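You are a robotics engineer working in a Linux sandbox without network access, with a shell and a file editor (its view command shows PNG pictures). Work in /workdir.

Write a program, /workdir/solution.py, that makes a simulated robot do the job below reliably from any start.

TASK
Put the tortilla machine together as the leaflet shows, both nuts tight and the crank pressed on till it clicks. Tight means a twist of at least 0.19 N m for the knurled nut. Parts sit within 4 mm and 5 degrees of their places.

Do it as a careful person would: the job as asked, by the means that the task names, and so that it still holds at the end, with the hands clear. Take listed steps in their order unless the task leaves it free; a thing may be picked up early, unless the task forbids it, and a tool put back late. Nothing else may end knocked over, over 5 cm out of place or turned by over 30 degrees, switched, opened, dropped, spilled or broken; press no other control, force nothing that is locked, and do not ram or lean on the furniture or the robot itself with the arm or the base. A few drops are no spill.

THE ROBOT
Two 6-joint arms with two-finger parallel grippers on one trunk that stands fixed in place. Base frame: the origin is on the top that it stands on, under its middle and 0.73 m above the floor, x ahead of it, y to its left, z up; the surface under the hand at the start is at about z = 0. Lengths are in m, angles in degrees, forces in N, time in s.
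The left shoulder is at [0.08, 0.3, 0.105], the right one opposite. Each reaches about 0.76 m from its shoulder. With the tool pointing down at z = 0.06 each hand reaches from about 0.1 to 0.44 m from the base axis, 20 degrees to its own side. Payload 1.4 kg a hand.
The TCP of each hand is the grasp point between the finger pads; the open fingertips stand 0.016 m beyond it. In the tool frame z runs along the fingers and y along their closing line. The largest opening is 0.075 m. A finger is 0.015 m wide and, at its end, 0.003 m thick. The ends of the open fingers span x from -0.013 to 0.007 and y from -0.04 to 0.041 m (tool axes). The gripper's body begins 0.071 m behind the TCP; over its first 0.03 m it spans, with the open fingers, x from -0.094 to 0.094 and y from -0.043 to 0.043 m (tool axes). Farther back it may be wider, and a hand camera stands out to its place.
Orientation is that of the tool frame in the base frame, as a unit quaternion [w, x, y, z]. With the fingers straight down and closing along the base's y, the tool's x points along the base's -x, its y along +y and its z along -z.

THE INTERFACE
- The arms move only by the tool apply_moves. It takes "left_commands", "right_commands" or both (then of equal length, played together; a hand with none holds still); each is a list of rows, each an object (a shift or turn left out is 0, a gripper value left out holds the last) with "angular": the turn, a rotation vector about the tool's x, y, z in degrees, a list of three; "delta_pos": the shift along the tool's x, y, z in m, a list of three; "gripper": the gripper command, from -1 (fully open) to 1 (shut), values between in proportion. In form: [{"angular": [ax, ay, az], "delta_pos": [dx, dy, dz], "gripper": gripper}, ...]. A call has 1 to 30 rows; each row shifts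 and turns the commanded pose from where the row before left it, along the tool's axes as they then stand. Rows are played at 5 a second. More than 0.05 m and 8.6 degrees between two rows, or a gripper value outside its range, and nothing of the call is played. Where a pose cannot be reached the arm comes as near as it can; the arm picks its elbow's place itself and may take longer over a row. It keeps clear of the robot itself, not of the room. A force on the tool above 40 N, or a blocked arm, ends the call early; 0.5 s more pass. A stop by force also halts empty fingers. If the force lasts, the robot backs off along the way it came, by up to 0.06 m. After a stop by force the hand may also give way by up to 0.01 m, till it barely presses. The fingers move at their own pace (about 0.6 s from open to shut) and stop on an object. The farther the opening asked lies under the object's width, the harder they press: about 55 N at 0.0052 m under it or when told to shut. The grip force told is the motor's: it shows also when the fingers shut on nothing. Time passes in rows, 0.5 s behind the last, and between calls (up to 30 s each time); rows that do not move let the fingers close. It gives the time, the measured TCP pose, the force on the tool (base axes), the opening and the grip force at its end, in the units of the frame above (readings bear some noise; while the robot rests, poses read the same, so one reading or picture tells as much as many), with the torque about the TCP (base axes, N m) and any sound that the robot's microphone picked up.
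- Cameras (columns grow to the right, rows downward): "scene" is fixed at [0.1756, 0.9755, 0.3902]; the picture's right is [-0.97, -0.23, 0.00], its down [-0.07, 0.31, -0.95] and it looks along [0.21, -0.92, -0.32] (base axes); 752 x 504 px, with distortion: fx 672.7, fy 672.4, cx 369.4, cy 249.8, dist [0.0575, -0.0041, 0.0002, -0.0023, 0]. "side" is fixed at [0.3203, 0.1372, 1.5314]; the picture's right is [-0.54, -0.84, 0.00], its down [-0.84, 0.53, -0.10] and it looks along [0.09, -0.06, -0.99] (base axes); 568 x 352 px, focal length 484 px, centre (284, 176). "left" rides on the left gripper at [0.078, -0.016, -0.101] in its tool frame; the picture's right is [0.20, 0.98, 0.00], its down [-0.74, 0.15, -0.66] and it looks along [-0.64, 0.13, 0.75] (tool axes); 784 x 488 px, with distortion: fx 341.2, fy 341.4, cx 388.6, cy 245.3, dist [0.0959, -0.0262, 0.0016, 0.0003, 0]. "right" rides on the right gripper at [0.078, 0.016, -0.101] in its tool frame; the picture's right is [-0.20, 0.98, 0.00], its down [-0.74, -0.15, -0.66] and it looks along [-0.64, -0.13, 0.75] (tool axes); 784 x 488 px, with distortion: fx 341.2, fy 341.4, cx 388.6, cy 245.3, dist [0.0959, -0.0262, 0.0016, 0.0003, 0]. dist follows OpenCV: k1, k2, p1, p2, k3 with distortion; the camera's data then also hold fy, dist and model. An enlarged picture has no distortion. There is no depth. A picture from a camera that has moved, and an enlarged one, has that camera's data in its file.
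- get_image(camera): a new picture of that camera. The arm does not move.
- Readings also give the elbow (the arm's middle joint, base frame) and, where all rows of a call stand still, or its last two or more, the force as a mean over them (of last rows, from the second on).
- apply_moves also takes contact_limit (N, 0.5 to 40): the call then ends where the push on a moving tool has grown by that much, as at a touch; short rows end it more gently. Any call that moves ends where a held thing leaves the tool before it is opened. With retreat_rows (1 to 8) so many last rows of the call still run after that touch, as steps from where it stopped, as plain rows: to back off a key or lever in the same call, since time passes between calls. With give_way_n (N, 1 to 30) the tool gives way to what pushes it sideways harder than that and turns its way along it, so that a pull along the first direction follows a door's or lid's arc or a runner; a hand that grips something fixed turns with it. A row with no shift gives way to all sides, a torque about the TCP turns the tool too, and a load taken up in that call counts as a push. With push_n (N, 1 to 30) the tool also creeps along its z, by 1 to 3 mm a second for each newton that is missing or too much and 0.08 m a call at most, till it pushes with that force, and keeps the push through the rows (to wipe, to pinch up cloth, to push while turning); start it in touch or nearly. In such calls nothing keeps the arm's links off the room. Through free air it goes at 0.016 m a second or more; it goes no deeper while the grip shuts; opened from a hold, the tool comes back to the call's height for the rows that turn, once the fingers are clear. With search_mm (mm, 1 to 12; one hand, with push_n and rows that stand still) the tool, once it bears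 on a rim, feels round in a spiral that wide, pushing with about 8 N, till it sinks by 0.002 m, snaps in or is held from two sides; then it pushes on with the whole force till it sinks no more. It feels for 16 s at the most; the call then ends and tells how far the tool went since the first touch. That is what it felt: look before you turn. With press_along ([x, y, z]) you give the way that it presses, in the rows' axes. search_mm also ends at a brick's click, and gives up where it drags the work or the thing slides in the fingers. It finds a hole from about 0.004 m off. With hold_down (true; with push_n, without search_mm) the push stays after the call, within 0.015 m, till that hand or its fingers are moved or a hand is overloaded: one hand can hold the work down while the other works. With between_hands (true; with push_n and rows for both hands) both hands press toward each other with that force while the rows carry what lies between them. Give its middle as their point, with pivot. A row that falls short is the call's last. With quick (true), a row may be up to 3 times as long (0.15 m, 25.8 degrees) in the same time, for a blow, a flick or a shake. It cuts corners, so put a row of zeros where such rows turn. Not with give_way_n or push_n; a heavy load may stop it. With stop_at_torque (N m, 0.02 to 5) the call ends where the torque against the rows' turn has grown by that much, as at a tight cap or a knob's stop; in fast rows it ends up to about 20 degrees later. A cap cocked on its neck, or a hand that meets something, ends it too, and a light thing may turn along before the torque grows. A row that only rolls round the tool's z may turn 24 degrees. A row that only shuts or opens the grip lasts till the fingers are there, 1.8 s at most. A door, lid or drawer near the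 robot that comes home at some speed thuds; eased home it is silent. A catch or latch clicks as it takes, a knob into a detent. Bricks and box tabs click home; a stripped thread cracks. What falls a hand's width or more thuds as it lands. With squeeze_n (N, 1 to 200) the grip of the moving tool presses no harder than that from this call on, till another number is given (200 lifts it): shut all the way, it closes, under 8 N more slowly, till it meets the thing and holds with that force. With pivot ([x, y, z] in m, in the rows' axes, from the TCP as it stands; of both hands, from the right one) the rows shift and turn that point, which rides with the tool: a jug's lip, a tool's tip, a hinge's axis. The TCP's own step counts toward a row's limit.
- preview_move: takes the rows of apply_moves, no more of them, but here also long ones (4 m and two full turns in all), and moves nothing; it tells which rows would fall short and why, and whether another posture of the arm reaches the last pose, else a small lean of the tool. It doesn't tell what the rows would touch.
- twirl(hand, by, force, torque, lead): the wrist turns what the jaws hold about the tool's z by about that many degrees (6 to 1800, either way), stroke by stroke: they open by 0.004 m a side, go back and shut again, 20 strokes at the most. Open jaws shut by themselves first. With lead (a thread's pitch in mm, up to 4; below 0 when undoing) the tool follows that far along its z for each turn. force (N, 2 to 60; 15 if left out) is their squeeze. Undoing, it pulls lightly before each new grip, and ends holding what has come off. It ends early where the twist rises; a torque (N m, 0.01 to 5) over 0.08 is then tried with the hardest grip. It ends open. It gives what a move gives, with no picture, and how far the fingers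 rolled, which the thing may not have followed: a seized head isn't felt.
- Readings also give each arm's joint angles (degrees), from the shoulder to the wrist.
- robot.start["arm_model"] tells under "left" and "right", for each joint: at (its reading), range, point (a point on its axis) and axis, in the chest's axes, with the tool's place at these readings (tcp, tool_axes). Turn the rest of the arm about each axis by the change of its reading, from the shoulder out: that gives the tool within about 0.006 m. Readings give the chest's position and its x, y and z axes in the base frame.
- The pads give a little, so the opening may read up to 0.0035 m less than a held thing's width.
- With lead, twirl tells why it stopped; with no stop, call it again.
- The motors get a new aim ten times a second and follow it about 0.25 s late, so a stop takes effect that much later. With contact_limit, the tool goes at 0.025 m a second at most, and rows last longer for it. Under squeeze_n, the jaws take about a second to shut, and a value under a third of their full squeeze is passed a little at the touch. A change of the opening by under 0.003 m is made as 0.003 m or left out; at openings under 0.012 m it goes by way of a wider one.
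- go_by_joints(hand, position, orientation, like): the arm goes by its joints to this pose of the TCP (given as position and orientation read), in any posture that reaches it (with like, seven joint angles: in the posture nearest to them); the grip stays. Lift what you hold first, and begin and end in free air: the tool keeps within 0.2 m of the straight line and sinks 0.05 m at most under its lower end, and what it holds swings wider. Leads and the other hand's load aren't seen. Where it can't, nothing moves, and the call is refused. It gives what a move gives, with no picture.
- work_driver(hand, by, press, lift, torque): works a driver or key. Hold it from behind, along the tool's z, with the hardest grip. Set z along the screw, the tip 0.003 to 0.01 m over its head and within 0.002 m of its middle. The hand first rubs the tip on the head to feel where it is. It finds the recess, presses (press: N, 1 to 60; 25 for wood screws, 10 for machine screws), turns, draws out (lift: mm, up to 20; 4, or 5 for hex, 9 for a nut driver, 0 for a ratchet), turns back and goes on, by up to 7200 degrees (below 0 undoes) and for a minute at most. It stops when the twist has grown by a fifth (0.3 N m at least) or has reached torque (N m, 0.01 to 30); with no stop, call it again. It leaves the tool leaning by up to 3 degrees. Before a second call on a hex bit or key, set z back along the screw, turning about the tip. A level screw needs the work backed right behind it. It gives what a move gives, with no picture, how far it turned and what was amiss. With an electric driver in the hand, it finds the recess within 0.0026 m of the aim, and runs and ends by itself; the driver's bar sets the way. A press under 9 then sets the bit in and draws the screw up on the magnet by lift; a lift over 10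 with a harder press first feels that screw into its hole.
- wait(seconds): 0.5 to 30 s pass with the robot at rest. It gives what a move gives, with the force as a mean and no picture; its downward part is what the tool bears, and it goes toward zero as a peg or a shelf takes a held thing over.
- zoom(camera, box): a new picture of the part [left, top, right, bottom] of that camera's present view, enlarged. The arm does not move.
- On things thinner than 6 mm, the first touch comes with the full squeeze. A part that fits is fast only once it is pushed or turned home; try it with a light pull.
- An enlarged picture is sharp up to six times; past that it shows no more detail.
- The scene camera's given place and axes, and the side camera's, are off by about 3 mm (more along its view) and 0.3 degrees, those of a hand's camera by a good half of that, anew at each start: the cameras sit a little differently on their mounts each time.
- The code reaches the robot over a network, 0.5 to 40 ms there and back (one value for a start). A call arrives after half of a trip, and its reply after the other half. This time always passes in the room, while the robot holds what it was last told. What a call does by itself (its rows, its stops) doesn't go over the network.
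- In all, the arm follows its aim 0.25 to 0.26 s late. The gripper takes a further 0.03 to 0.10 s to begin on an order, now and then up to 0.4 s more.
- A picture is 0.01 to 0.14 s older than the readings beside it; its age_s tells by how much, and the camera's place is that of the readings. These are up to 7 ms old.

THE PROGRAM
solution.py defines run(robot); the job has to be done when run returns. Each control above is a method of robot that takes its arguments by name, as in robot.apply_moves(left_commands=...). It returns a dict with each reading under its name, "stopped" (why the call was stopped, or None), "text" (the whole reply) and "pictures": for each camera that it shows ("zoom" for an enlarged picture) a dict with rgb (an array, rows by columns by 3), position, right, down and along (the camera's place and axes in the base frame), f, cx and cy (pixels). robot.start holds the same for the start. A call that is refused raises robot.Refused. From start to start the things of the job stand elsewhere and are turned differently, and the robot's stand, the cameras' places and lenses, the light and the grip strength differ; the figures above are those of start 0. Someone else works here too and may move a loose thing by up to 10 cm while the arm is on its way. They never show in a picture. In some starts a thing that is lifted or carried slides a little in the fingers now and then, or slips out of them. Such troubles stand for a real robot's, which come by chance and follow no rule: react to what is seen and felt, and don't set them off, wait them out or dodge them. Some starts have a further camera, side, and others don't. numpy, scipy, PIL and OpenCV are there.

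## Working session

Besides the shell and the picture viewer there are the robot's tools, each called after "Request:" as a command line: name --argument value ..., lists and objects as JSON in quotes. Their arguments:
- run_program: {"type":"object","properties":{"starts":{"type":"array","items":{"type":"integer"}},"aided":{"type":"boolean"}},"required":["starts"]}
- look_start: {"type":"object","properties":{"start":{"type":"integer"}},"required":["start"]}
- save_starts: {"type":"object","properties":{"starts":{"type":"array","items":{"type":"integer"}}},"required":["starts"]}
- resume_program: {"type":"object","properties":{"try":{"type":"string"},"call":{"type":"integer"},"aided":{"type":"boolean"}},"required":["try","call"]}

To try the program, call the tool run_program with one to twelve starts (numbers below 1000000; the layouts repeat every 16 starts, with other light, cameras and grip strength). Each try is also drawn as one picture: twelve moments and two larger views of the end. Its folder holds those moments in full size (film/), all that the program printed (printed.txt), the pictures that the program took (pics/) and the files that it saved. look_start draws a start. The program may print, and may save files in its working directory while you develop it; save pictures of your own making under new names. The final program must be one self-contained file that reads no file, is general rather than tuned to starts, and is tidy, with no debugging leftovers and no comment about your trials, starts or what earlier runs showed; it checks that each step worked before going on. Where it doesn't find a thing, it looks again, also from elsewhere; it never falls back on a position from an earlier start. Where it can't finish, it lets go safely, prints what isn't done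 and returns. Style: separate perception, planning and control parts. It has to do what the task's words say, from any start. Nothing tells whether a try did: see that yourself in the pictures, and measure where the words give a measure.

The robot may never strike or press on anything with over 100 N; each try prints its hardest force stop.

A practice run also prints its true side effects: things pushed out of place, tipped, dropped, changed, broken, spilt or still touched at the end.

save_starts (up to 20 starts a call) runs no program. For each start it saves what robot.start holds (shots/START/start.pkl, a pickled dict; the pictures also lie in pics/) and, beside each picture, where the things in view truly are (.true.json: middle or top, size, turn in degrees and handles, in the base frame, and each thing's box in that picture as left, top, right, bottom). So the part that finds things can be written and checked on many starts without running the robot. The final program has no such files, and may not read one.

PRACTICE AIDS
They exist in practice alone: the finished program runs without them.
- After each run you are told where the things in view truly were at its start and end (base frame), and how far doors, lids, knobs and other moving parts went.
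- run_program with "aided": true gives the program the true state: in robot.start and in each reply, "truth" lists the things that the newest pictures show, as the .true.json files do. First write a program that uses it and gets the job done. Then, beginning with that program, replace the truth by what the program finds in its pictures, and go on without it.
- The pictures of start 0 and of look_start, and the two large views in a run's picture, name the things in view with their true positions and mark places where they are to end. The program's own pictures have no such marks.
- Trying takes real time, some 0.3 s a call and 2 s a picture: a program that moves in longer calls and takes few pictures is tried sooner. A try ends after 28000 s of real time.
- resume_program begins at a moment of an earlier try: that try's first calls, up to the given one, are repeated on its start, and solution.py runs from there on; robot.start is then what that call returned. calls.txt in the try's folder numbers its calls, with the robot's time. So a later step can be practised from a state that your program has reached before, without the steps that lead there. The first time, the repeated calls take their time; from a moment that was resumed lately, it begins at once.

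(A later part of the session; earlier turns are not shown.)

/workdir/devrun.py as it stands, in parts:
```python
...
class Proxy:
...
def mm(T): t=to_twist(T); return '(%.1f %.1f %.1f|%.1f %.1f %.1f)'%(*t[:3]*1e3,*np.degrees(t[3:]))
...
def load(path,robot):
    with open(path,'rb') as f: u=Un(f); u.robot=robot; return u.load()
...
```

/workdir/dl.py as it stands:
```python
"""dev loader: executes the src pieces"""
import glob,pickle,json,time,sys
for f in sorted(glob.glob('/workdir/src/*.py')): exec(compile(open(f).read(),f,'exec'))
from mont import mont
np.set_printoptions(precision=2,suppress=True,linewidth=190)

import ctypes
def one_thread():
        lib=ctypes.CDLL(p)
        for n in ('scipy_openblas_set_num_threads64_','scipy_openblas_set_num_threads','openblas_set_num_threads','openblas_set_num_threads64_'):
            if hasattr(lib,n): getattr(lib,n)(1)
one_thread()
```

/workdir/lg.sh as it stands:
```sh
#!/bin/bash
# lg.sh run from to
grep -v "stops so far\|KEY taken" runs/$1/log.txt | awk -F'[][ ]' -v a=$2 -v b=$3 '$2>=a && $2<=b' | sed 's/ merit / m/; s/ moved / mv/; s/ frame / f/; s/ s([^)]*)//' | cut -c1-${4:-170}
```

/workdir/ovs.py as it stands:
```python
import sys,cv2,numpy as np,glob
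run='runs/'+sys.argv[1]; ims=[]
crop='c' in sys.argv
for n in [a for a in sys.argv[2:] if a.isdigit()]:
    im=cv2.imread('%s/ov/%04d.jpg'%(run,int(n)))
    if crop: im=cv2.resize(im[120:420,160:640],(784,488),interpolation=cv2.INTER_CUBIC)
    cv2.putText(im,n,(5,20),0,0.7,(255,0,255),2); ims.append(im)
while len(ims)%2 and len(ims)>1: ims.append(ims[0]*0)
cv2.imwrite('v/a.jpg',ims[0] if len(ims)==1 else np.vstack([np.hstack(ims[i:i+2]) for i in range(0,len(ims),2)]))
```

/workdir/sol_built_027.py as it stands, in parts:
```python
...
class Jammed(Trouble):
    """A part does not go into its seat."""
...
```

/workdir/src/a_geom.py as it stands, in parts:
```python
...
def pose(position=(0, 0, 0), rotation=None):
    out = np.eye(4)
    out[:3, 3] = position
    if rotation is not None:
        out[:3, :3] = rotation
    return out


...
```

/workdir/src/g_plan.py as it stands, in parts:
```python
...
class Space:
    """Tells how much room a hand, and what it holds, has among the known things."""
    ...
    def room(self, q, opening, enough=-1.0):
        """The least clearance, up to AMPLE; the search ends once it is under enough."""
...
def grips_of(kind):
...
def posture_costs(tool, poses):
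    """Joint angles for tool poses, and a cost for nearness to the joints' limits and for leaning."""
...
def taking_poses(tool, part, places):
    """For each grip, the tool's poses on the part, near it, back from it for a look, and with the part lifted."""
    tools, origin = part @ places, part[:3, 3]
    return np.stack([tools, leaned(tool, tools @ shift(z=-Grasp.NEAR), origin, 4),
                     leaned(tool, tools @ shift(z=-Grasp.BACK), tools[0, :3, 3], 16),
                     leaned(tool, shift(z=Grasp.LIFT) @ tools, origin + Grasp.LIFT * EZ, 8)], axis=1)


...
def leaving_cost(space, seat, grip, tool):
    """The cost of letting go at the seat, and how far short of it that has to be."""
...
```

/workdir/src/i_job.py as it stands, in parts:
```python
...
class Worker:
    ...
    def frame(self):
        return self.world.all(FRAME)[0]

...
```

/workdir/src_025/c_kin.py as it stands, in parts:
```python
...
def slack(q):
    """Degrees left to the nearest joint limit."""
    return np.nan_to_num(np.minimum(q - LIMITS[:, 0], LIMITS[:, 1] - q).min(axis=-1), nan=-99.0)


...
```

Request:
run_program --starts '[46,49,53,55,58,63]'

```text
start 46: the program ran to its end; ended at 1093 s after 527 calls; force stops 0; side effects: none; picture: runs/027_start46/film.png
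truly, at the start (base frame, m): tortilla machine frame middle [0.325, -0.055, 0.062], turned -90.0 degrees; white roller middle [0.375, 0.253, 0.035], turned -180.0 degrees; blue roller middle [0.295, 0.264, 0.035], turned -180.0 degrees; bearing bar middle [0.44, 0.14, 0.022], turned -90.0 degrees; bearing bar middle [0.44, 0.088, 0.022], turned -90.0 degrees; gear guard middle [0.469, 0.285, 0.058], turned 0.0 degrees; dough hopper middle [0.467, -0.298, 0.033], turned -120.0 degrees; hopper lid middle [0.472, -0.505, 0.025], turned -83.0 degrees; tortilla slide middle [0.317, -0.356, 0.023], turned -83.0 degrees; knurled nut middle [0.446, 0.198, 0.016], turned -121.0 degrees; knurled nut middle [0.289, 0.1, 0.016], turned -90.0 degrees; machine crank middle [0.34, -0.513, 0.018], turned 7.0 degrees; parts board middle [0.38, 0.215, 0.02], turned -90.0 degrees; parts board middle [0.383, -0.424, 0.004], turned -83.0 degrees; tortilla machine leaflet middle [0.62, 0.156, 0.133], turned -91.0 degrees; glass cloth middle [0.665, -0.292, 0.151], its own corners [[0.763, -0.355, 0.049], [0.587, -0.217, 0.047], [0.576, -0.229, 0.05], [0.745, -0.37, 0.05]], 13% lying open
truly, at the end (base frame, m): tortilla machine frame middle [0.325, -0.055, 0.062], turned -90.0 degrees; white roller middle [0.348, -0.074, 0.08], turned -180.0 degrees; blue roller middle [0.302, -0.065, 0.08], turned 180.0 degrees; bearing bar middle [0.326, 0.002, 0.1], turned -89.0 degrees; bearing bar middle [0.326, -0.135, 0.099], turned -90.0 degrees; gear guard middle [0.469, 0.285, 0.058], turned 0.0 degrees; dough hopper middle [0.467, -0.298, 0.033], turned -120.0 degrees; hopper lid middle [0.472, -0.505, 0.025], turned -83.0 degrees; tortilla slide middle [0.317, -0.356, 0.023], turned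 -83.0 degrees; knurled nut middle [0.325, 0.001, 0.121], turned -166.0 degrees; knurled nut middle [0.325, -0.135, 0.12], turned 70.0 degrees; machine crank middle [0.34, -0.513, 0.018], turned 7.0 degrees; parts board middle [0.383, -0.424, 0.004], turned -83.0 degrees; parts board middle [0.38, 0.215, 0.02], turned -90.0 degrees; second towel arm middle [0.657, -0.406, 0.28], turned to 77.0 degrees (shut 0.0, open 122.0); pot cloth middle [0.656, -0.534, 0.222], its own corners [[0.739, -0.452, 0.134], [0.563, -0.582, 0.12], [0.57, -0.612, 0.143], [0.751, -0.477, 0.127]], 14% lying open
truly, parts that move: second towel arm turns from 0 (shut) to 122 (open) degrees: 77 at the start, 77 to 77 on the way, 77 at the end; lowest towel arm turns from 0 (shut) to 122 (open) degrees: 42 at the start, 42 to 42 on the way, 42 at the end
bearing bar: the bearing bar is not where it was
nut: the nut does not go in
gear guard: the gear guard cannot be gripped where it lies
gear guard: the gear guard cannot be gripped where it lies
gear guard: the gear guard cannot be gripped where it lies
gear guard: the gear guard cannot be gripped where it lies
gear guard: the gear guard cannot be gripped where it lies
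gear guard: the gear guard cannot be gripped where it lies

start 49: the program ran to its end; ended at 955 s after 518 calls; force stops 0; side effects: none; picture: runs/027_start49/film.png
truly, at the start (base frame, m): tortilla machine frame middle [0.325, 0.045, 0.062], turned -90.0 degrees; white roller middle [0.375, 0.353, 0.035], turned -180.0 degrees; blue roller middle [0.295, 0.364, 0.035], turned -180.0 degrees; bearing bar middle [0.44, 0.24, 0.022], turned -90.0 degrees; bearing bar middle [0.454, 0.166, 0.022], turned 86.0 degrees; gear guard middle [0.469, 0.385, 0.058], turned 0.0 degrees; dough hopper middle [0.459, -0.188, 0.034], turned -81.0 degrees; hopper lid middle [0.487, -0.379, 0.025], turned -48.0 degrees; tortilla slide middle [0.332, -0.2, 0.023], turned -81.0 degrees; knurled nut middle [0.345, 0.2, 0.016], turned -90.0 degrees; knurled nut middle [0.289, 0.2, 0.016], turned -90.0 degrees; machine crank middle [0.358, -0.355, 0.018], turned 9.0 degrees; parts board middle [0.38, 0.315, 0.02], turned -90.0 degrees; parts board middle [0.399, -0.265, 0.004], turned -81.0 degrees; tortilla machine leaflet middle [0.625, 0.3, 0.133], turned -90.0 degrees; glass cloth middle [0.665, -0.192, 0.151], its own corners [[0.763, -0.255, 0.049], [0.587, -0.117, 0.047], [0.576, -0.129, 0.05], [0.745, -0.27, 0.05]], 13% lying open
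truly, at the end (base frame, m): tortilla machine frame middle [0.325, 0.045, 0.062], turned -90.0 degrees; white roller middle [0.349, 0.028, 0.08], turned -180.0 degrees; blue roller middle [0.302, 0.036, 0.08], turned 180.0 degrees; bearing bar middle [0.326, 0.101, 0.099], turned -90.0 degrees; bearing bar middle [0.324, -0.035, 0.099], turned 90.0 degrees; gear guard middle [0.325, 0.122, 0.061], turned -90.0 degrees; dough hopper middle [0.325, 0.033, 0.131], turned -91.0 degrees; hopper lid middle [0.324, 0.034, 0.168], turned -91.0 degrees; tortilla slide middle [0.321, 0.032, 0.027], turned -90.0 degrees; knurled nut middle [0.325, 0.101, 0.12], turned -28.0 degrees; knurled nut middle [0.325, -0.035, 0.12], turned -98.0 degrees; parts board middle [0.38, 0.315, 0.02], turned -90.0 degrees; parts board middle [0.399, -0.265, 0.004], turned -81.0 degrees; tortilla machine leaflet middle [0.625, 0.3, 0.133], turned -90.0 degrees; pot cloth middle [0.656, -0.434, 0.222], its own corners [[0.739, -0.352, 0.134], [0.563, -0.482, 0.12], [0.57, -0.512, 0.143], [0.751, -0.377, 0.127]], 14% lying open; second towel arm middle [0.657, -0.306, 0.28], turned to 77.0 degrees (shut 0.0, open 122.0)
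truly, parts that move: second towel arm turns from 0 (shut) to 122 (open) degrees: 77 at the start, 77 to 77 on the way, 77 at the end; lowest towel arm turns from 0 (shut) to 122 (open) degrees: 42 at the start, 42 to 42 on the way, 42 at the end

start 53: the program ran to its end; ended at 914 s after 471 calls; force stops 0; side effects: none; picture: runs/027_start53/film.png
truly, at the start (base frame, m): tortilla machine frame middle [0.325, 0.045, 0.062], turned -90.0 degrees; white roller middle [0.375, 0.353, 0.035], turned -180.0 degrees; blue roller middle [0.295, 0.364, 0.035], turned -180.0 degrees; bearing bar middle [0.44, 0.24, 0.022], turned -90.0 degrees; bearing bar middle [0.44, 0.188, 0.022], turned -90.0 degrees; gear guard middle [0.469, 0.385, 0.058], turned 0.0 degrees; dough hopper middle [0.485, -0.192, 0.034], turned -98.0 degrees; hopper lid middle [0.51, -0.352, 0.025], turned 50.0 degrees; tortilla slide middle [0.36, -0.167, 0.023], turned -98.0 degrees; knurled nut middle [0.345, 0.2, 0.016], turned -90.0 degrees; knurled nut middle [0.289, 0.2, 0.016], turned -90.0 degrees; machine crank middle [0.342, -0.324, 0.018], turned -8.0 degrees; parts board middle [0.38, 0.315, 0.02], turned -90.0 degrees; parts board middle [0.406, -0.249, 0.004], turned -98.0 degrees; tortilla machine leaflet middle [0.625, 0.3, 0.133], turned -90.0 degrees; glass cloth middle [0.665, -0.192, 0.151], its own corners [[0.763, -0.255, 0.049], [0.587, -0.117, 0.047], [0.576, -0.129, 0.05], [0.745, -0.27, 0.05]], 13% lying open
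truly, at the end (base frame, m): tortilla machine frame middle [0.325, 0.045, 0.062], turned -90.0 degrees; white roller middle [0.348, 0.028, 0.08], turned -180.0 degrees; blue roller middle [0.302, 0.036, 0.08], turned 180.0 degrees; bearing bar middle [0.325, -0.036, 0.099], turned -90.0 degrees; bearing bar middle [0.325, 0.101, 0.099], turned -91.0 degrees; gear guard middle [0.324, 0.122, 0.061], turned -90.0 degrees; dough hopper middle [0.326, 0.033, 0.131], turned -90.0 degrees; hopper lid middle [0.327, 0.034, 0.168], turned 90.0 degrees; tortilla slide middle [0.321, 0.032, 0.027], turned -90.0 degrees; knurled nut middle [0.325, 0.101, 0.12], turned 28.0 degrees; knurled nut middle [0.325, -0.035, 0.12], turned 8.0 degrees; machine crank middle [0.348, -0.085, 0.054], turned 169.0 degrees; parts board middle [0.38, 0.315, 0.02], turned -90.0 degrees; parts board middle [0.406, -0.249, 0.004], turned -98.0 degrees; pot cloth middle [0.656, -0.434, 0.222], its own corners [[0.739, -0.352, 0.134], [0.563, -0.482, 0.12], [0.57, -0.512, 0.143], [0.751, -0.377, 0.127]], 14% lying open; tortilla machine leaflet middle [0.625, 0.3, 0.133], turned -90.0 degrees
truly, parts that move: second towel arm turns from 0 (shut) to 122 (open) degrees: 77 at the start, 77 to 77 on the way, 77 at the end; third towel arm turns from 0 (shut) to 122 (open) degrees: 117 at the start, 117 to 117 on the way, 117 at the end; lowest towel arm turns from 0 (shut) to 122 (open) degrees: 42 at the start, 42 to 42 on the way, 42 at the end

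start 55: the program ran to its end; ended at 1005 s after 540 calls; force stops 1, the hardest at 40 N; side effects: none; picture: runs/027_start55/film.png
truly, at the start (base frame, m): tortilla machine frame middle [0.325, 0.045, 0.062], turned -90.0 degrees; white roller middle [0.375, 0.353, 0.035], turned -180.0 degrees; blue roller middle [0.295, 0.364, 0.035], turned -180.0 degrees; bearing bar middle [0.44, 0.24, 0.022], turned -90.0 degrees; bearing bar middle [0.44, 0.188, 0.022], turned -90.0 degrees; gear guard middle [0.469, 0.385, 0.058], turned 0.0 degrees; dough hopper middle [0.474, -0.188, 0.034], turned -101.0 degrees; hopper lid middle [0.502, -0.361, 0.024], turned -110.0 degrees; tortilla slide middle [0.351, -0.158, 0.023], turned -101.0 degrees; knurled nut middle [0.464, 0.287, 0.016], turned -69.0 degrees; knurled nut middle [0.289, 0.2, 0.016], turned -90.0 degrees; machine crank middle [0.324, -0.314, 0.018], turned -11.0 degrees; parts board middle [0.38, 0.315, 0.02], turned -90.0 degrees; parts board middle [0.393, -0.242, 0.004], turned -101.0 degrees; tortilla machine leaflet middle [0.621, 0.288, 0.133], turned -90.0 degrees; glass cloth middle [0.665, -0.192, 0.151], its own corners [[0.763, -0.255, 0.049], [0.587, -0.117, 0.047], [0.576, -0.129, 0.05], [0.745, -0.27, 0.05]], 13% lying open
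truly, at the end (base frame, m): tortilla machine frame middle [0.325, 0.045, 0.062], turned -90.0 degrees; white roller middle [0.349, 0.028, 0.08], turned -180.0 degrees; blue roller middle [0.302, 0.037, 0.08], turned -180.0 degrees; bearing bar middle [0.325, -0.034, 0.099], turned -90.0 degrees; bearing bar middle [0.326, 0.102, 0.1], turned -90.0 degrees; gear guard middle [0.324, 0.122, 0.061], turned -90.0 degrees; dough hopper middle [0.324, 0.033, 0.131], turned -90.0 degrees; hopper lid middle [0.324, 0.033, 0.168], turned -90.0 degrees; tortilla slide middle [0.321, 0.032, 0.027], turned -90.0 degrees; knurled nut middle [0.325, 0.101, 0.12], turned -59.0 degrees; knurled nut middle [0.325, -0.035, 0.12], turned -167.0 degrees; machine crank middle [0.349, -0.085, 0.054], turned 178.0 degrees; parts board middle [0.38, 0.315, 0.02], turned -90.0 degrees; parts board middle [0.393, -0.242, 0.004], turned -101.0 degrees; tortilla machine leaflet middle [0.621, 0.288, 0.133], turned -90.0 degrees; pot cloth middle [0.656, -0.434, 0.222], its own corners [[0.739, -0.352, 0.134], [0.563, -0.482, 0.12], [0.57, -0.512, 0.143], [0.751, -0.377, 0.127]], 14% lying open
truly, parts that move: second towel arm turns from 0 (shut) to 122 (open) degrees: 77 at the start, 77 to 77 on the way, 77 at the end; third towel arm turns from 0 (shut) to 122 (open) degrees: 117 at the start, 117 to 117 on the way, 117 at the end; lowest towel arm turns from 0 (shut) to 122 (open) degrees: 42 at the start, 42 to 42 on the way, 42 at the end
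hopper: the right hand was stopped (stopped in row 2 (right hand): the force on the tool passed its limit at 40 N (the readings are from after the stop); the commanded pose is now the measured one)

start 58: the program ran to its end; ended at 921 s after 490 calls; force stops 0; side effects: none; picture: runs/027_start58/film.png
truly, at the start (base frame, m): tortilla machine frame middle [0.325, 0.045, 0.062], turned -90.0 degrees; white roller middle [0.375, 0.353, 0.035], turned -180.0 degrees; blue roller middle [0.295, 0.364, 0.035], turned -180.0 degrees; bearing bar middle [0.44, 0.24, 0.022], turned -90.0 degrees; bearing bar middle [0.44, 0.188, 0.022], turned -90.0 degrees; gear guard middle [0.469, 0.385, 0.058], turned 0.0 degrees; dough hopper middle [0.475, -0.2, 0.034], turned -101.0 degrees; hopper lid middle [0.488, -0.421, 0.025], turned 137.0 degrees; tortilla slide middle [0.351, -0.17, 0.023], turned -101.0 degrees; knurled nut middle [0.456, 0.287, 0.016], turned 112.0 degrees; knurled nut middle [0.157, 0.163, 0.008], turned -97.0 degrees; machine crank middle [0.325, -0.325, 0.018], turned -11.0 degrees; parts board middle [0.38, 0.315, 0.02], turned -90.0 degrees; parts board middle [0.393, -0.254, 0.004], turned -101.0 degrees; tortilla machine leaflet middle [0.618, 0.294, 0.133], turned -90.0 degrees; glass cloth middle [0.665, -0.192, 0.151], its own corners [[0.763, -0.255, 0.049], [0.587, -0.117, 0.047], [0.576, -0.129, 0.05], [0.745, -0.27, 0.05]], 13% lying open
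truly, at the end (base frame, m): tortilla machine frame middle [0.325, 0.045, 0.062], turned -90.0 degrees; white roller middle [0.349, 0.028, 0.08], turned 180.0 degrees; blue roller middle [0.301, 0.036, 0.08], turned -180.0 degrees; bearing bar middle [0.325, -0.034, 0.1], turned -91.0 degrees; bearing bar middle [0.325, 0.101, 0.1], turned -90.0 degrees; gear guard middle [0.326, 0.123, 0.062], turned -90.0 degrees; dough hopper middle [0.325, 0.034, 0.131], turned -90.0 degrees; hopper lid middle [0.325, 0.034, 0.168], turned -90.0 degrees; tortilla slide middle [0.32, 0.032, 0.027], turned -91.0 degrees; knurled nut middle [0.325, 0.101, 0.12], turned -76.0 degrees; knurled nut middle [0.325, -0.035, 0.12], turned 85.0 degrees; machine crank middle [0.348, -0.085, 0.054], turned 179.0 degrees; parts board middle [0.38, 0.315, 0.02], turned -90.0 degrees; parts board middle [0.393, -0.254, 0.004], turned -100.0 degrees; tortilla machine leaflet middle [0.618, 0.294, 0.133], turned -90.0 degrees; pot cloth middle [0.656, -0.434, 0.222], its own corners [[0.739, -0.352, 0.134], [0.563, -0.482, 0.12], [0.57, -0.512, 0.143], [0.751, -0.377, 0.127]], 14% lying open
truly, parts that move: second towel arm turns from 0 (shut) to 122 (open) degrees: 77 at the start, 77 to 77 on the way, 77 at the end; lowest towel arm turns from 0 (shut) to 122 (open) degrees: 42 at the start, 42 to 42 on the way, 42 at the end; third towel arm turns from 0 (shut) to 122 (open) degrees: 117 at the start, 117 to 117 on the way, 117 at the end

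start 63: the program ran to its end; ended at 717 s after 347 calls; force stops 0; side effects: none; picture: runs/027_start63/film.png
truly, at the start (base frame, m): tortilla machine frame middle [0.325, -0.005, 0.062], turned -90.0 degrees; white roller middle [0.379, 0.322, 0.035], turned -179.0 degrees; blue roller middle [0.299, 0.332, 0.035], turned -179.0 degrees; bearing bar middle [0.445, 0.209, 0.022], turned -90.0 degrees; bearing bar middle [0.451, 0.128, 0.018], turned -28.0 degrees; gear guard middle [0.473, 0.354, 0.058], turned 0.0 degrees; dough hopper middle [0.476, -0.215, 0.034], turned -84.0 degrees; hopper lid middle [0.503, -0.422, 0.025], turned -77.0 degrees; tortilla slide middle [0.349, -0.221, 0.023], turned -84.0 degrees; knurled nut middle [0.386, 0.126, 0.011], turned -175.0 degrees; knurled nut middle [0.294, 0.168, 0.016], turned -90.0 degrees; machine crank middle [0.369, -0.378, 0.018], turned 6.0 degrees; parts board middle [0.384, 0.284, 0.02], turned -90.0 degrees; parts board middle [0.414, -0.29, 0.004], turned -84.0 degrees; tortilla machine leaflet middle [0.625, 0.25, 0.133], turned -90.0 degrees; glass cloth middle [0.665, -0.242, 0.151], its own corners [[0.763, -0.305, 0.049], [0.587, -0.167, 0.047], [0.576, -0.179, 0.05], [0.745, -0.32, 0.05]], 13% lying open
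truly, at the end (base frame, m): tortilla machine frame middle [0.325, -0.005, 0.062], turned -90.0 degrees; white roller middle [0.349, -0.025, 0.08], turned -180.0 degrees; blue roller middle [0.302, -0.015, 0.08], turned -180.0 degrees; bearing bar middle [0.324, -0.086, 0.099], turned -89.0 degrees; bearing bar middle [0.325, 0.051, 0.1], turned 90.0 degrees; gear guard middle [0.475, 0.292, 0.057], turned 0.0 degrees; dough hopper middle [0.476, -0.215, 0.034], turned -84.0 degrees; hopper lid middle [0.503, -0.422, 0.025], turned -77.0 degrees; tortilla slide middle [0.349, -0.221, 0.023], turned -84.0 degrees; knurled nut middle [0.325, 0.051, 0.12], turned 179.0 degrees; knurled nut middle [0.325, -0.085, 0.12], turned -43.0 degrees; machine crank middle [0.369, -0.378, 0.018], turned 6.0 degrees; parts board middle [0.385, 0.284, 0.02], turned -90.0 degrees; parts board middle [0.414, -0.29, 0.004], turned -84.0 degrees; pot cloth middle [0.656, -0.484, 0.222], its own corners [[0.739, -0.402, 0.134], [0.563, -0.532, 0.12], [0.57, -0.562, 0.143], [0.751, -0.427, 0.127]], 14% lying open; second towel arm middle [0.657, -0.356, 0.28], turned to 77.0 degrees (shut 0.0, open 122.0)
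truly, parts that move: second towel arm turns from 0 (shut) to 122 (open) degrees: 77 at the start, 77 to 77 on the way, 77 at the end; lowest towel arm turns from 0 (shut) to 122 (open) degrees: 42 at the start, 42 to 42 on the way, 42 at the end
gear guard: the left hand was stopped (stopped in row 5 (left hand): the held thing left the tool; the commanded pose is now the measured one)
gear guard: the gear guard cannot be gripped where it lies
gear guard: the gear guard cannot be gripped where it lies
gear guard: the gear guard cannot be gripped where it lies
gear guard: the gear guard cannot be gripped where it lies
gear guard: the gear guard cannot be gripped where it lies
```

```bash
cd /workdir
for s in 46 49 53 55 58 63; do echo == $s; grep -n "misfit\|straighten\|slacken\|PRINT\|look again\|UNDONE\|search\|final crank" runs/027_start$s/log.txt | cut -c1-130 | uniq -f 3; done
```

```text
== 46
49:[134 235s] PRINT bearing bar: the bearing bar is not where it was
52:[134 235s] search [433. 143.   8.] ['bearing bar']
53:[140 244s] searched; missing []
132:[293 493s] PRINT nut: the nut does not go in
194:[369 707s]  misfit 0.29
251:[445 903s]  misfit 0.97
257:[453 924s] slackened
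258:[453 924s] straighten from (0.5 68.9 86.4|-1.3 0.5 0.3) to -0.1
265:[467 949s] straightened (0.5 68.8 86.1|0.0 -0.0 -0.3)
281:[485 994s]  misfit 0.88
287:[493 1016s] slackened
288:[493 1016s] straighten from (0.5 69.3 86.4|0.0 0.0 0.4) to -0.1
295:[507 1040s] straightened (0.5 68.5 86.1|0.0 -0.0 -0.4)
311:[525 1087s]  misfit 1.16
315:[525 1087s] PRINT gear guard: the gear guard cannot be gripped where it lies
338:[527 1093s] UNDONE ['gear guard', 'hopper', 'lid', 'slide', 'crank']
== 49
120:[241 451s]  misfit 0.50
179:[316 638s]  misfit 0.42
268:[516 949s]  final crank True (1.9 0.5 -0.4|0.1 93.2 -1.1)
269:[518 955s] UNDONE []
== 53
107:[217 430s]  misfit 0.33
163:[285 613s]  misfit 0.38
250:[469 908s]  final crank True (0.9 1.3 -0.3|-0.1 90.9 -0.2)
251:[471 914s] UNDONE []
== 55
109:[222 414s]  misfit 0.57
170:[299 597s]  misfit 0.78
176:[307 620s] slackened
177:[307 620s] straighten from (0.3 68.1 86.7|-0.1 0.0 -0.2) to 0.6
184:[320 639s] straightened (0.7 68.9 86.2|-0.0 0.0 0.1)
204:[340 679s]  misfit 0.61
235:[403 785s] PRINT hopper: the right hand was stopped (stopped in row 2 (right hand): the force on the tool passed its limit at 
299:[538 999s]  final crank True (0.8 1.2 -0.5|-0.1 90.3 0.1)
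300:[540 1005s] UNDONE []
== 58
111:[232 444s]  misfit 0.41
169:[303 619s]  misfit 0.74
255:[488 915s]  final crank True (1.0 0.9 -0.3|0.0 90.6 -0.4)
256:[490 921s] UNDONE []
== 63
1:[38 50s] search [327. -17.  -0.] ['nut']
2:[71 127s] searched; missing []
109:[251 489s]  misfit 0.54
168:[326 676s]  misfit 0.39
178:[338 700s] PRINT gear guard: the left hand was stopped (stopped in row 5 (left hand): the held thing left the tool; the comman
182:[339 700s] search [458. 251.  56.] ['gear guard']
183:[345 708s] searched; missing []
185:[345 708s] PRINT gear guard: the gear guard cannot be gripped where it lies
204:[347 717s] UNDONE ['gear guard', 'hopper', 'lid', 'slide', 'crank']
```

```bash
cd /workdir; ./lg.sh 027_start63 326 346 | grep -v checkpoint | head -16; ./lg.sh 027_start55 372 412 | grep -v checkpoint; python ovs.py 027_start63 333 341 343 345
```

```text
[326 676s]  look l bearing bar m0.87  mv(0.0 0.1 0.2|-0.0 -0.0 -0.1) at (-0.3 68.0 86.4|0.3 0.6 -179.9) fram 0.68/1880
[326 676s] screwed ['(-0.6 -68.8 86.7|-0.2 0.1 0.3)', '(-0.3 68.0 86.4|0.4 -0.2 0.1)']
[326 676s]  misfit 0.39
[326 676s] DONE nut (-0.0 68.1 113.4|0.3 0.3 -14.5)
[329 687s]  look l gear guard m0.82  mv(-0.6 1.0 0.1|0.0 0.1 -0.5) at (144.5 370.1 9.2|0.1 -0.0 90.4) -
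[331 688s]  look l gear guard m0.82  mv(0.1 0.1 0.1|0.0 0.0 -0.1) at (144.5 370.2 9.2|0.1 0.0 90.4) -
[331 688s] approach gear guard left c2.4 rel12.0 w12.0 (-38.8 -4.0 100.9|0.0 170.0 0.0)
[335 695s]  fingers l 0.0 -> 11.7 F 50.1
[337 697s]  look l gear guard m0.87  mv(1.6 -0.9 1.2|-0.6 -0.5 0.1) at (144.0 368.0 34.3|-1.1 -1.7 90.1) -
[338 700s] STOP apply_moves stopped in row 5 (left hand): the held thing left the tool; the commanded pose is now the measured one
[338 700s] KEY stopped in row 5 (left hand) the held thing left the tool; the commanded pose is now the measured one
[338 700s] PRINT gear guard: the left hand was stopped (stopped in row 5 (left hand): the held thing left the tool; the commanded pose is now the measured one)
[338 700s] FAILED gear guard 
[339 700s]  fingers l 0.0 -> 0.0 F 35.5
[339 700s] search [458. 251.  56.] ['gear guard']
[345 708s] searched; missing []
[372 736s]  look r hopper m0.66  mv(-0.0 0.1 0.0|0.1 0.0 -0.0) at (148.5 -223.9 8.6|0.4 0.4 169.1) fram 0.67/1654
[374 738s]  look r hopper m0.56  mv(-0.6 -1.8 0.2|-0.1 0.3 0.4) at (149.5 -222.3 8.7|-0.0 0.4 169.5) fram 0.60/1719
[374 738s] approach hopper right c0.4 rel0.0 w3.0 (35.4 4.1 49.4|116.4 116.4 -20.5)
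[378 745s]  fingers r 0.0 -> 2.7 F 53.9
[380 747s]  look r hopper m0.63  mv(0.6 1.0 0.2|0.4 -0.1 0.6) at (149.7 -223.7 35.6|0.1 1.1 169.9) fram 0.64/1710
[382 752s]  look r hopper m0.55  mv(-2.7 -0.3 -1.4|-0.5 -0.0 -0.2) at (3.7 5.5 131.3|-0.2 -1.3 179.8) blue 0.79/188
[386 758s]  look r hopper m0.58  mv(0.7 -1.6 0.8|-0.4 0.1 0.3) at (3.2 5.2 124.6|-2.0 -2.8 179.7) fram 0.67/422
[390 764s]  look r hopper m0.59  mv(-1.1 -4.0 0.9|-5.6 0.5 -0.1) at (3.2 5.9 120.7|-1.3 -9.6 179.3) blue 0.91/244
[393 768s]  look r hopper m0.59  mv(-1.0 -5.6 1.0|-6.0 0.2 -0.1) at (2.9 5.9 120.6|-1.2 -9.7 179.2) blue 0.86/286
[394 771s]  lower 11.5->-1.0: 14.1 [-3. -5. 14.]
[397 780s]  wiggle True
[400 782s]  lower 12.1->-1.0: -2.0 [ 1.  5. 16.]
[402 783s]  look r hopper m0.57  mv(1.2 -0.7 2.4|1.7 -0.8 0.4) at (-0.4 -0.1 105.9|-1.1 -0.2 179.9) fram 0.70/488
[403 785s] STOP apply_moves stopped in row 2 (right hand): the force on the tool passed its limit at 40 N (the readings are from after the stop); the commanded pose is no
[403 785s] KEY stopped in row 2 (right hand) the force on the tool passed its limit at 40 N (the readings are from after the stop); the commanded pose is now the measured
[403 785s] PRINT hopper: the right hand was stopped (stopped in row 2 (right hand): the force on the tool passed its limit at 40 N (the readings are from after the stop);
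[403 785s] FAILED hopper 
[403 785s] DONE hopper (-0.4 -0.1 105.9|-1.1 -0.2 179.9)
[406 796s]  look r lid m0.63  mv(-0.1 -0.4 0.3|0.1 0.1 0.0) at (175.3 -397.2 7.1|17.3 -0.3 158.5) -
[408 798s]  look r lid m0.60  mv(-0.1 -0.0 0.1|0.0 0.0 0.0) at (175.5 -397.3 7.2|17.3 -0.2 158.5) -
[408 798s] approach lid right c1.8 rel0.0 w25.4 (6.0 2.0 34.0|161.6 25.6 -58.8)
[412 804s]  fingers r 0.0 -> 24.1 F 53.5[ WARN:0@0.018] global loadsave.cpp:275 findDecoder imread_('runs/027_start63/ov/0333.jpg'): can't open/read file: check file path/integrity
Traceback (most recent call last):
  File "/workdir/ovs.py", line 9, in <module>
    cv2.imwrite('v/a.jpg',ims[0] if len(ims)==1 else np.vstack([np.hstack(ims[i:i+2]) for i in range(0,len(ims),2)]))
                                                                ~~~~~~~~~^^^^^^^^^^^^
ValueError: all the input arrays must have same number of dimensions, but the array at index 0 has 1 dimension(s) and the array at index 1 has 3 dimension(s)
```

View /workdir/runs/027_start63/film.png

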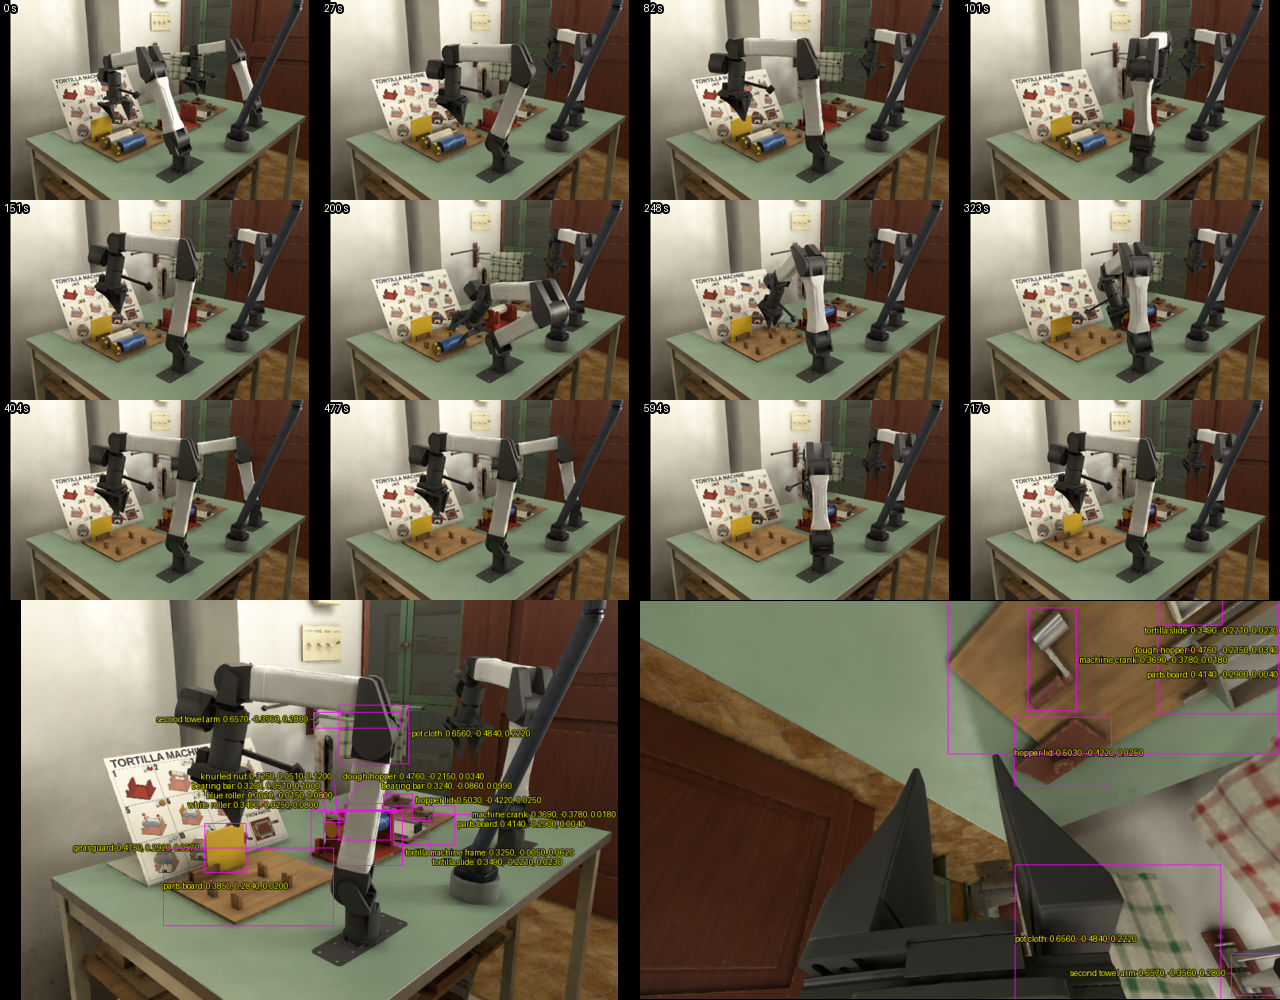

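```bash
cd /workdir; cat > t43.py <<'E'
from devrun import *
class R: start=None; Refused=Exception
for a in sys.argv[1:]:
    run,n=a.split(':'); job=load('runs/%s/st/%s.pkl'%(run,n),Proxy(R)); w=job.world
    seat=job.seats[6]; th=w.all(GUARD)[0]; print(a,mm(th.pose),'holder',[mm(t.pose) for t in w.all(HOLDER)],'frame',mm(job.frame.pose),'rack',w.rack[:2,3])
    grips=grips_of(GUARD); places=np.array([g.place for g in grips])
    for hand,tool in w.tools.items():
        sp=Space(w,hand,without=[th],alone=True)
        q,c=posture_costs(tool,taking_poses(tool,th.pose,places))
        goals=np.array([seat.pose(job.frame,np.eye(4),h) for h in (0,seat.stops[0])])@places[:,None]
        q2,c2=posture_costs(tool,goals)
        for k,g in enumerate(grips):
            if slack(q[k][0])>-6 and slack(q2[k][0])>-6:
                print(' ',hand[0],mm(g.place),slack(q[k]).round(),slack(q2[k]).round(),'room',[round(sp.room(x,g.width+.014)*1e3,1) for x in q[k]],leaving_cost(sp,seat,g,goals[k,0]))
E
python t43.py 027_start63:345 027_start46:525 2>&1 | sed 's/np.float64//g' | cut -c1-190; python ovs.py 027_start55 382 386 390 402
```

```text
027_start63:345 (466.5 293.2 8.6|2.1 1.6 90.8) holder ['(465.6 355.6 8.9|0.6 0.1 90.2)'] frame (322.6 -17.3 0.0|0.0 0.3 0.1) rack [ 0.81 -0.37]
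  l (-39.4 -4.0 100.3|0.0 160.0 0.0) [-1. -6.  8.  7.] [30. 18.] room [12.0, 12.0, 12.0, 12.0] ((1.294092536759321), (0.012))
  l (-38.8 -4.0 100.9|0.0 170.0 0.0) [2. 4. 5. 6.] [22. 10.] room [12.0, 12.0, 12.0, 12.0] ((1.2723502847877597), (0.012))
  l (-38.0 -4.0 101.3|0.0 180.0 0.0) [4. 4. 7. 5.] [14.  2.] room [12.0, 12.0, 12.0, 12.0] ((1.2092425879878244), (0.012))
  l (-37.2 -4.0 101.6|-0.0 -170.0 -0.0) [6. 4. 8. 6.] [ 5. -7.] room [12.0, 12.0, 12.0, 12.0] (inf, 0.0)
  l (-40.8 -4.0 104.1|0.0 160.0 0.0) [-3. -7.  7.  6.] [29. 17.] room [12.0, 12.0, 12.0, 12.0] ((1.0776414597731172), (0.012))
  l (-39.4 -4.0 104.8|0.0 170.0 0.0) [1. 5. 4. 5.] [21.  9.] room [12.0, 12.0, 12.0, 12.0] ((0.9371325459786386), (0.012))
  l (-38.0 -4.0 105.3|0.0 180.0 0.0) [3. 3. 6. 4.] [13.  1.] room [12.0, 12.0, 12.0, 12.0] ((0.9357466372043723), (0.012))
  l (-36.5 -4.0 105.5|-0.0 -170.0 -0.0) [5. 5. 7. 5.] [ 4. -8.] room [12.0, 12.0, 12.0, 12.0] (inf, 0.0)
027_start46:525 (457.5 292.0 9.4|0.6 0.3 90.9) holder ['(457.1 292.0 9.3|0.6 0.3 90.9)'] frame (321.0 -65.1 0.0|0.0 0.3 0.6) rack [ 0.81 -0.42]
  l (-39.4 -4.0 100.3|0.0 160.0 0.0) [-4. -9.  6.  5.] [24. 12.] room [12.0, 12.0, 12.0, 12.0] ((2.8620905533096024), (0.0135))
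  l (-38.8 -4.0 100.9|0.0 170.0 0.0) [-0.  4. 10.  5.] [15.  3.] room [12.0, 12.0, 12.0, 12.0] ((2.75289325794766), (0.0135))
  l (-38.0 -4.0 101.3|0.0 180.0 0.0) [2. 4. 5. 3.] [ 6. -7.] room [12.0, 12.0, 12.0, 12.0] (inf, 0.0)
  l (-37.2 -4.0 101.6|-0.0 -170.0 -0.0) [4. 4. 7. 5.] [ -3. -18.] room [12.0, 12.0, 12.0, 12.0] (inf, 0.0)
  l (-40.8 -4.0 104.1|0.0 160.0 0.0) [ -5. -10.   5.   4.] [23. 11.] room [12.0, 12.0, 12.0, 12.0] ((1.954275366666307), (0.018))
  l (-39.4 -4.0 104.8|0.0 170.0 0.0) [-1. -6.  9.  4.] [14.  2.] room [12.0, 12.0, 12.0, 12.0] ((1.6826705534794542), (0.018))
  l (-38.0 -4.0 105.3|0.0 180.0 0.0) [1. 3. 5. 6.] [ 5. -8.] room [12.0, 12.0, 12.0, 12.0] (inf, 0.0)
  l (-36.5 -4.0 105.5|-0.0 -170.0 -0.0) [3. 5. 6. 4.] [ -4. -19.] room [12.0, 12.0, 12.0, 12.0] (inf, 0.0)
```

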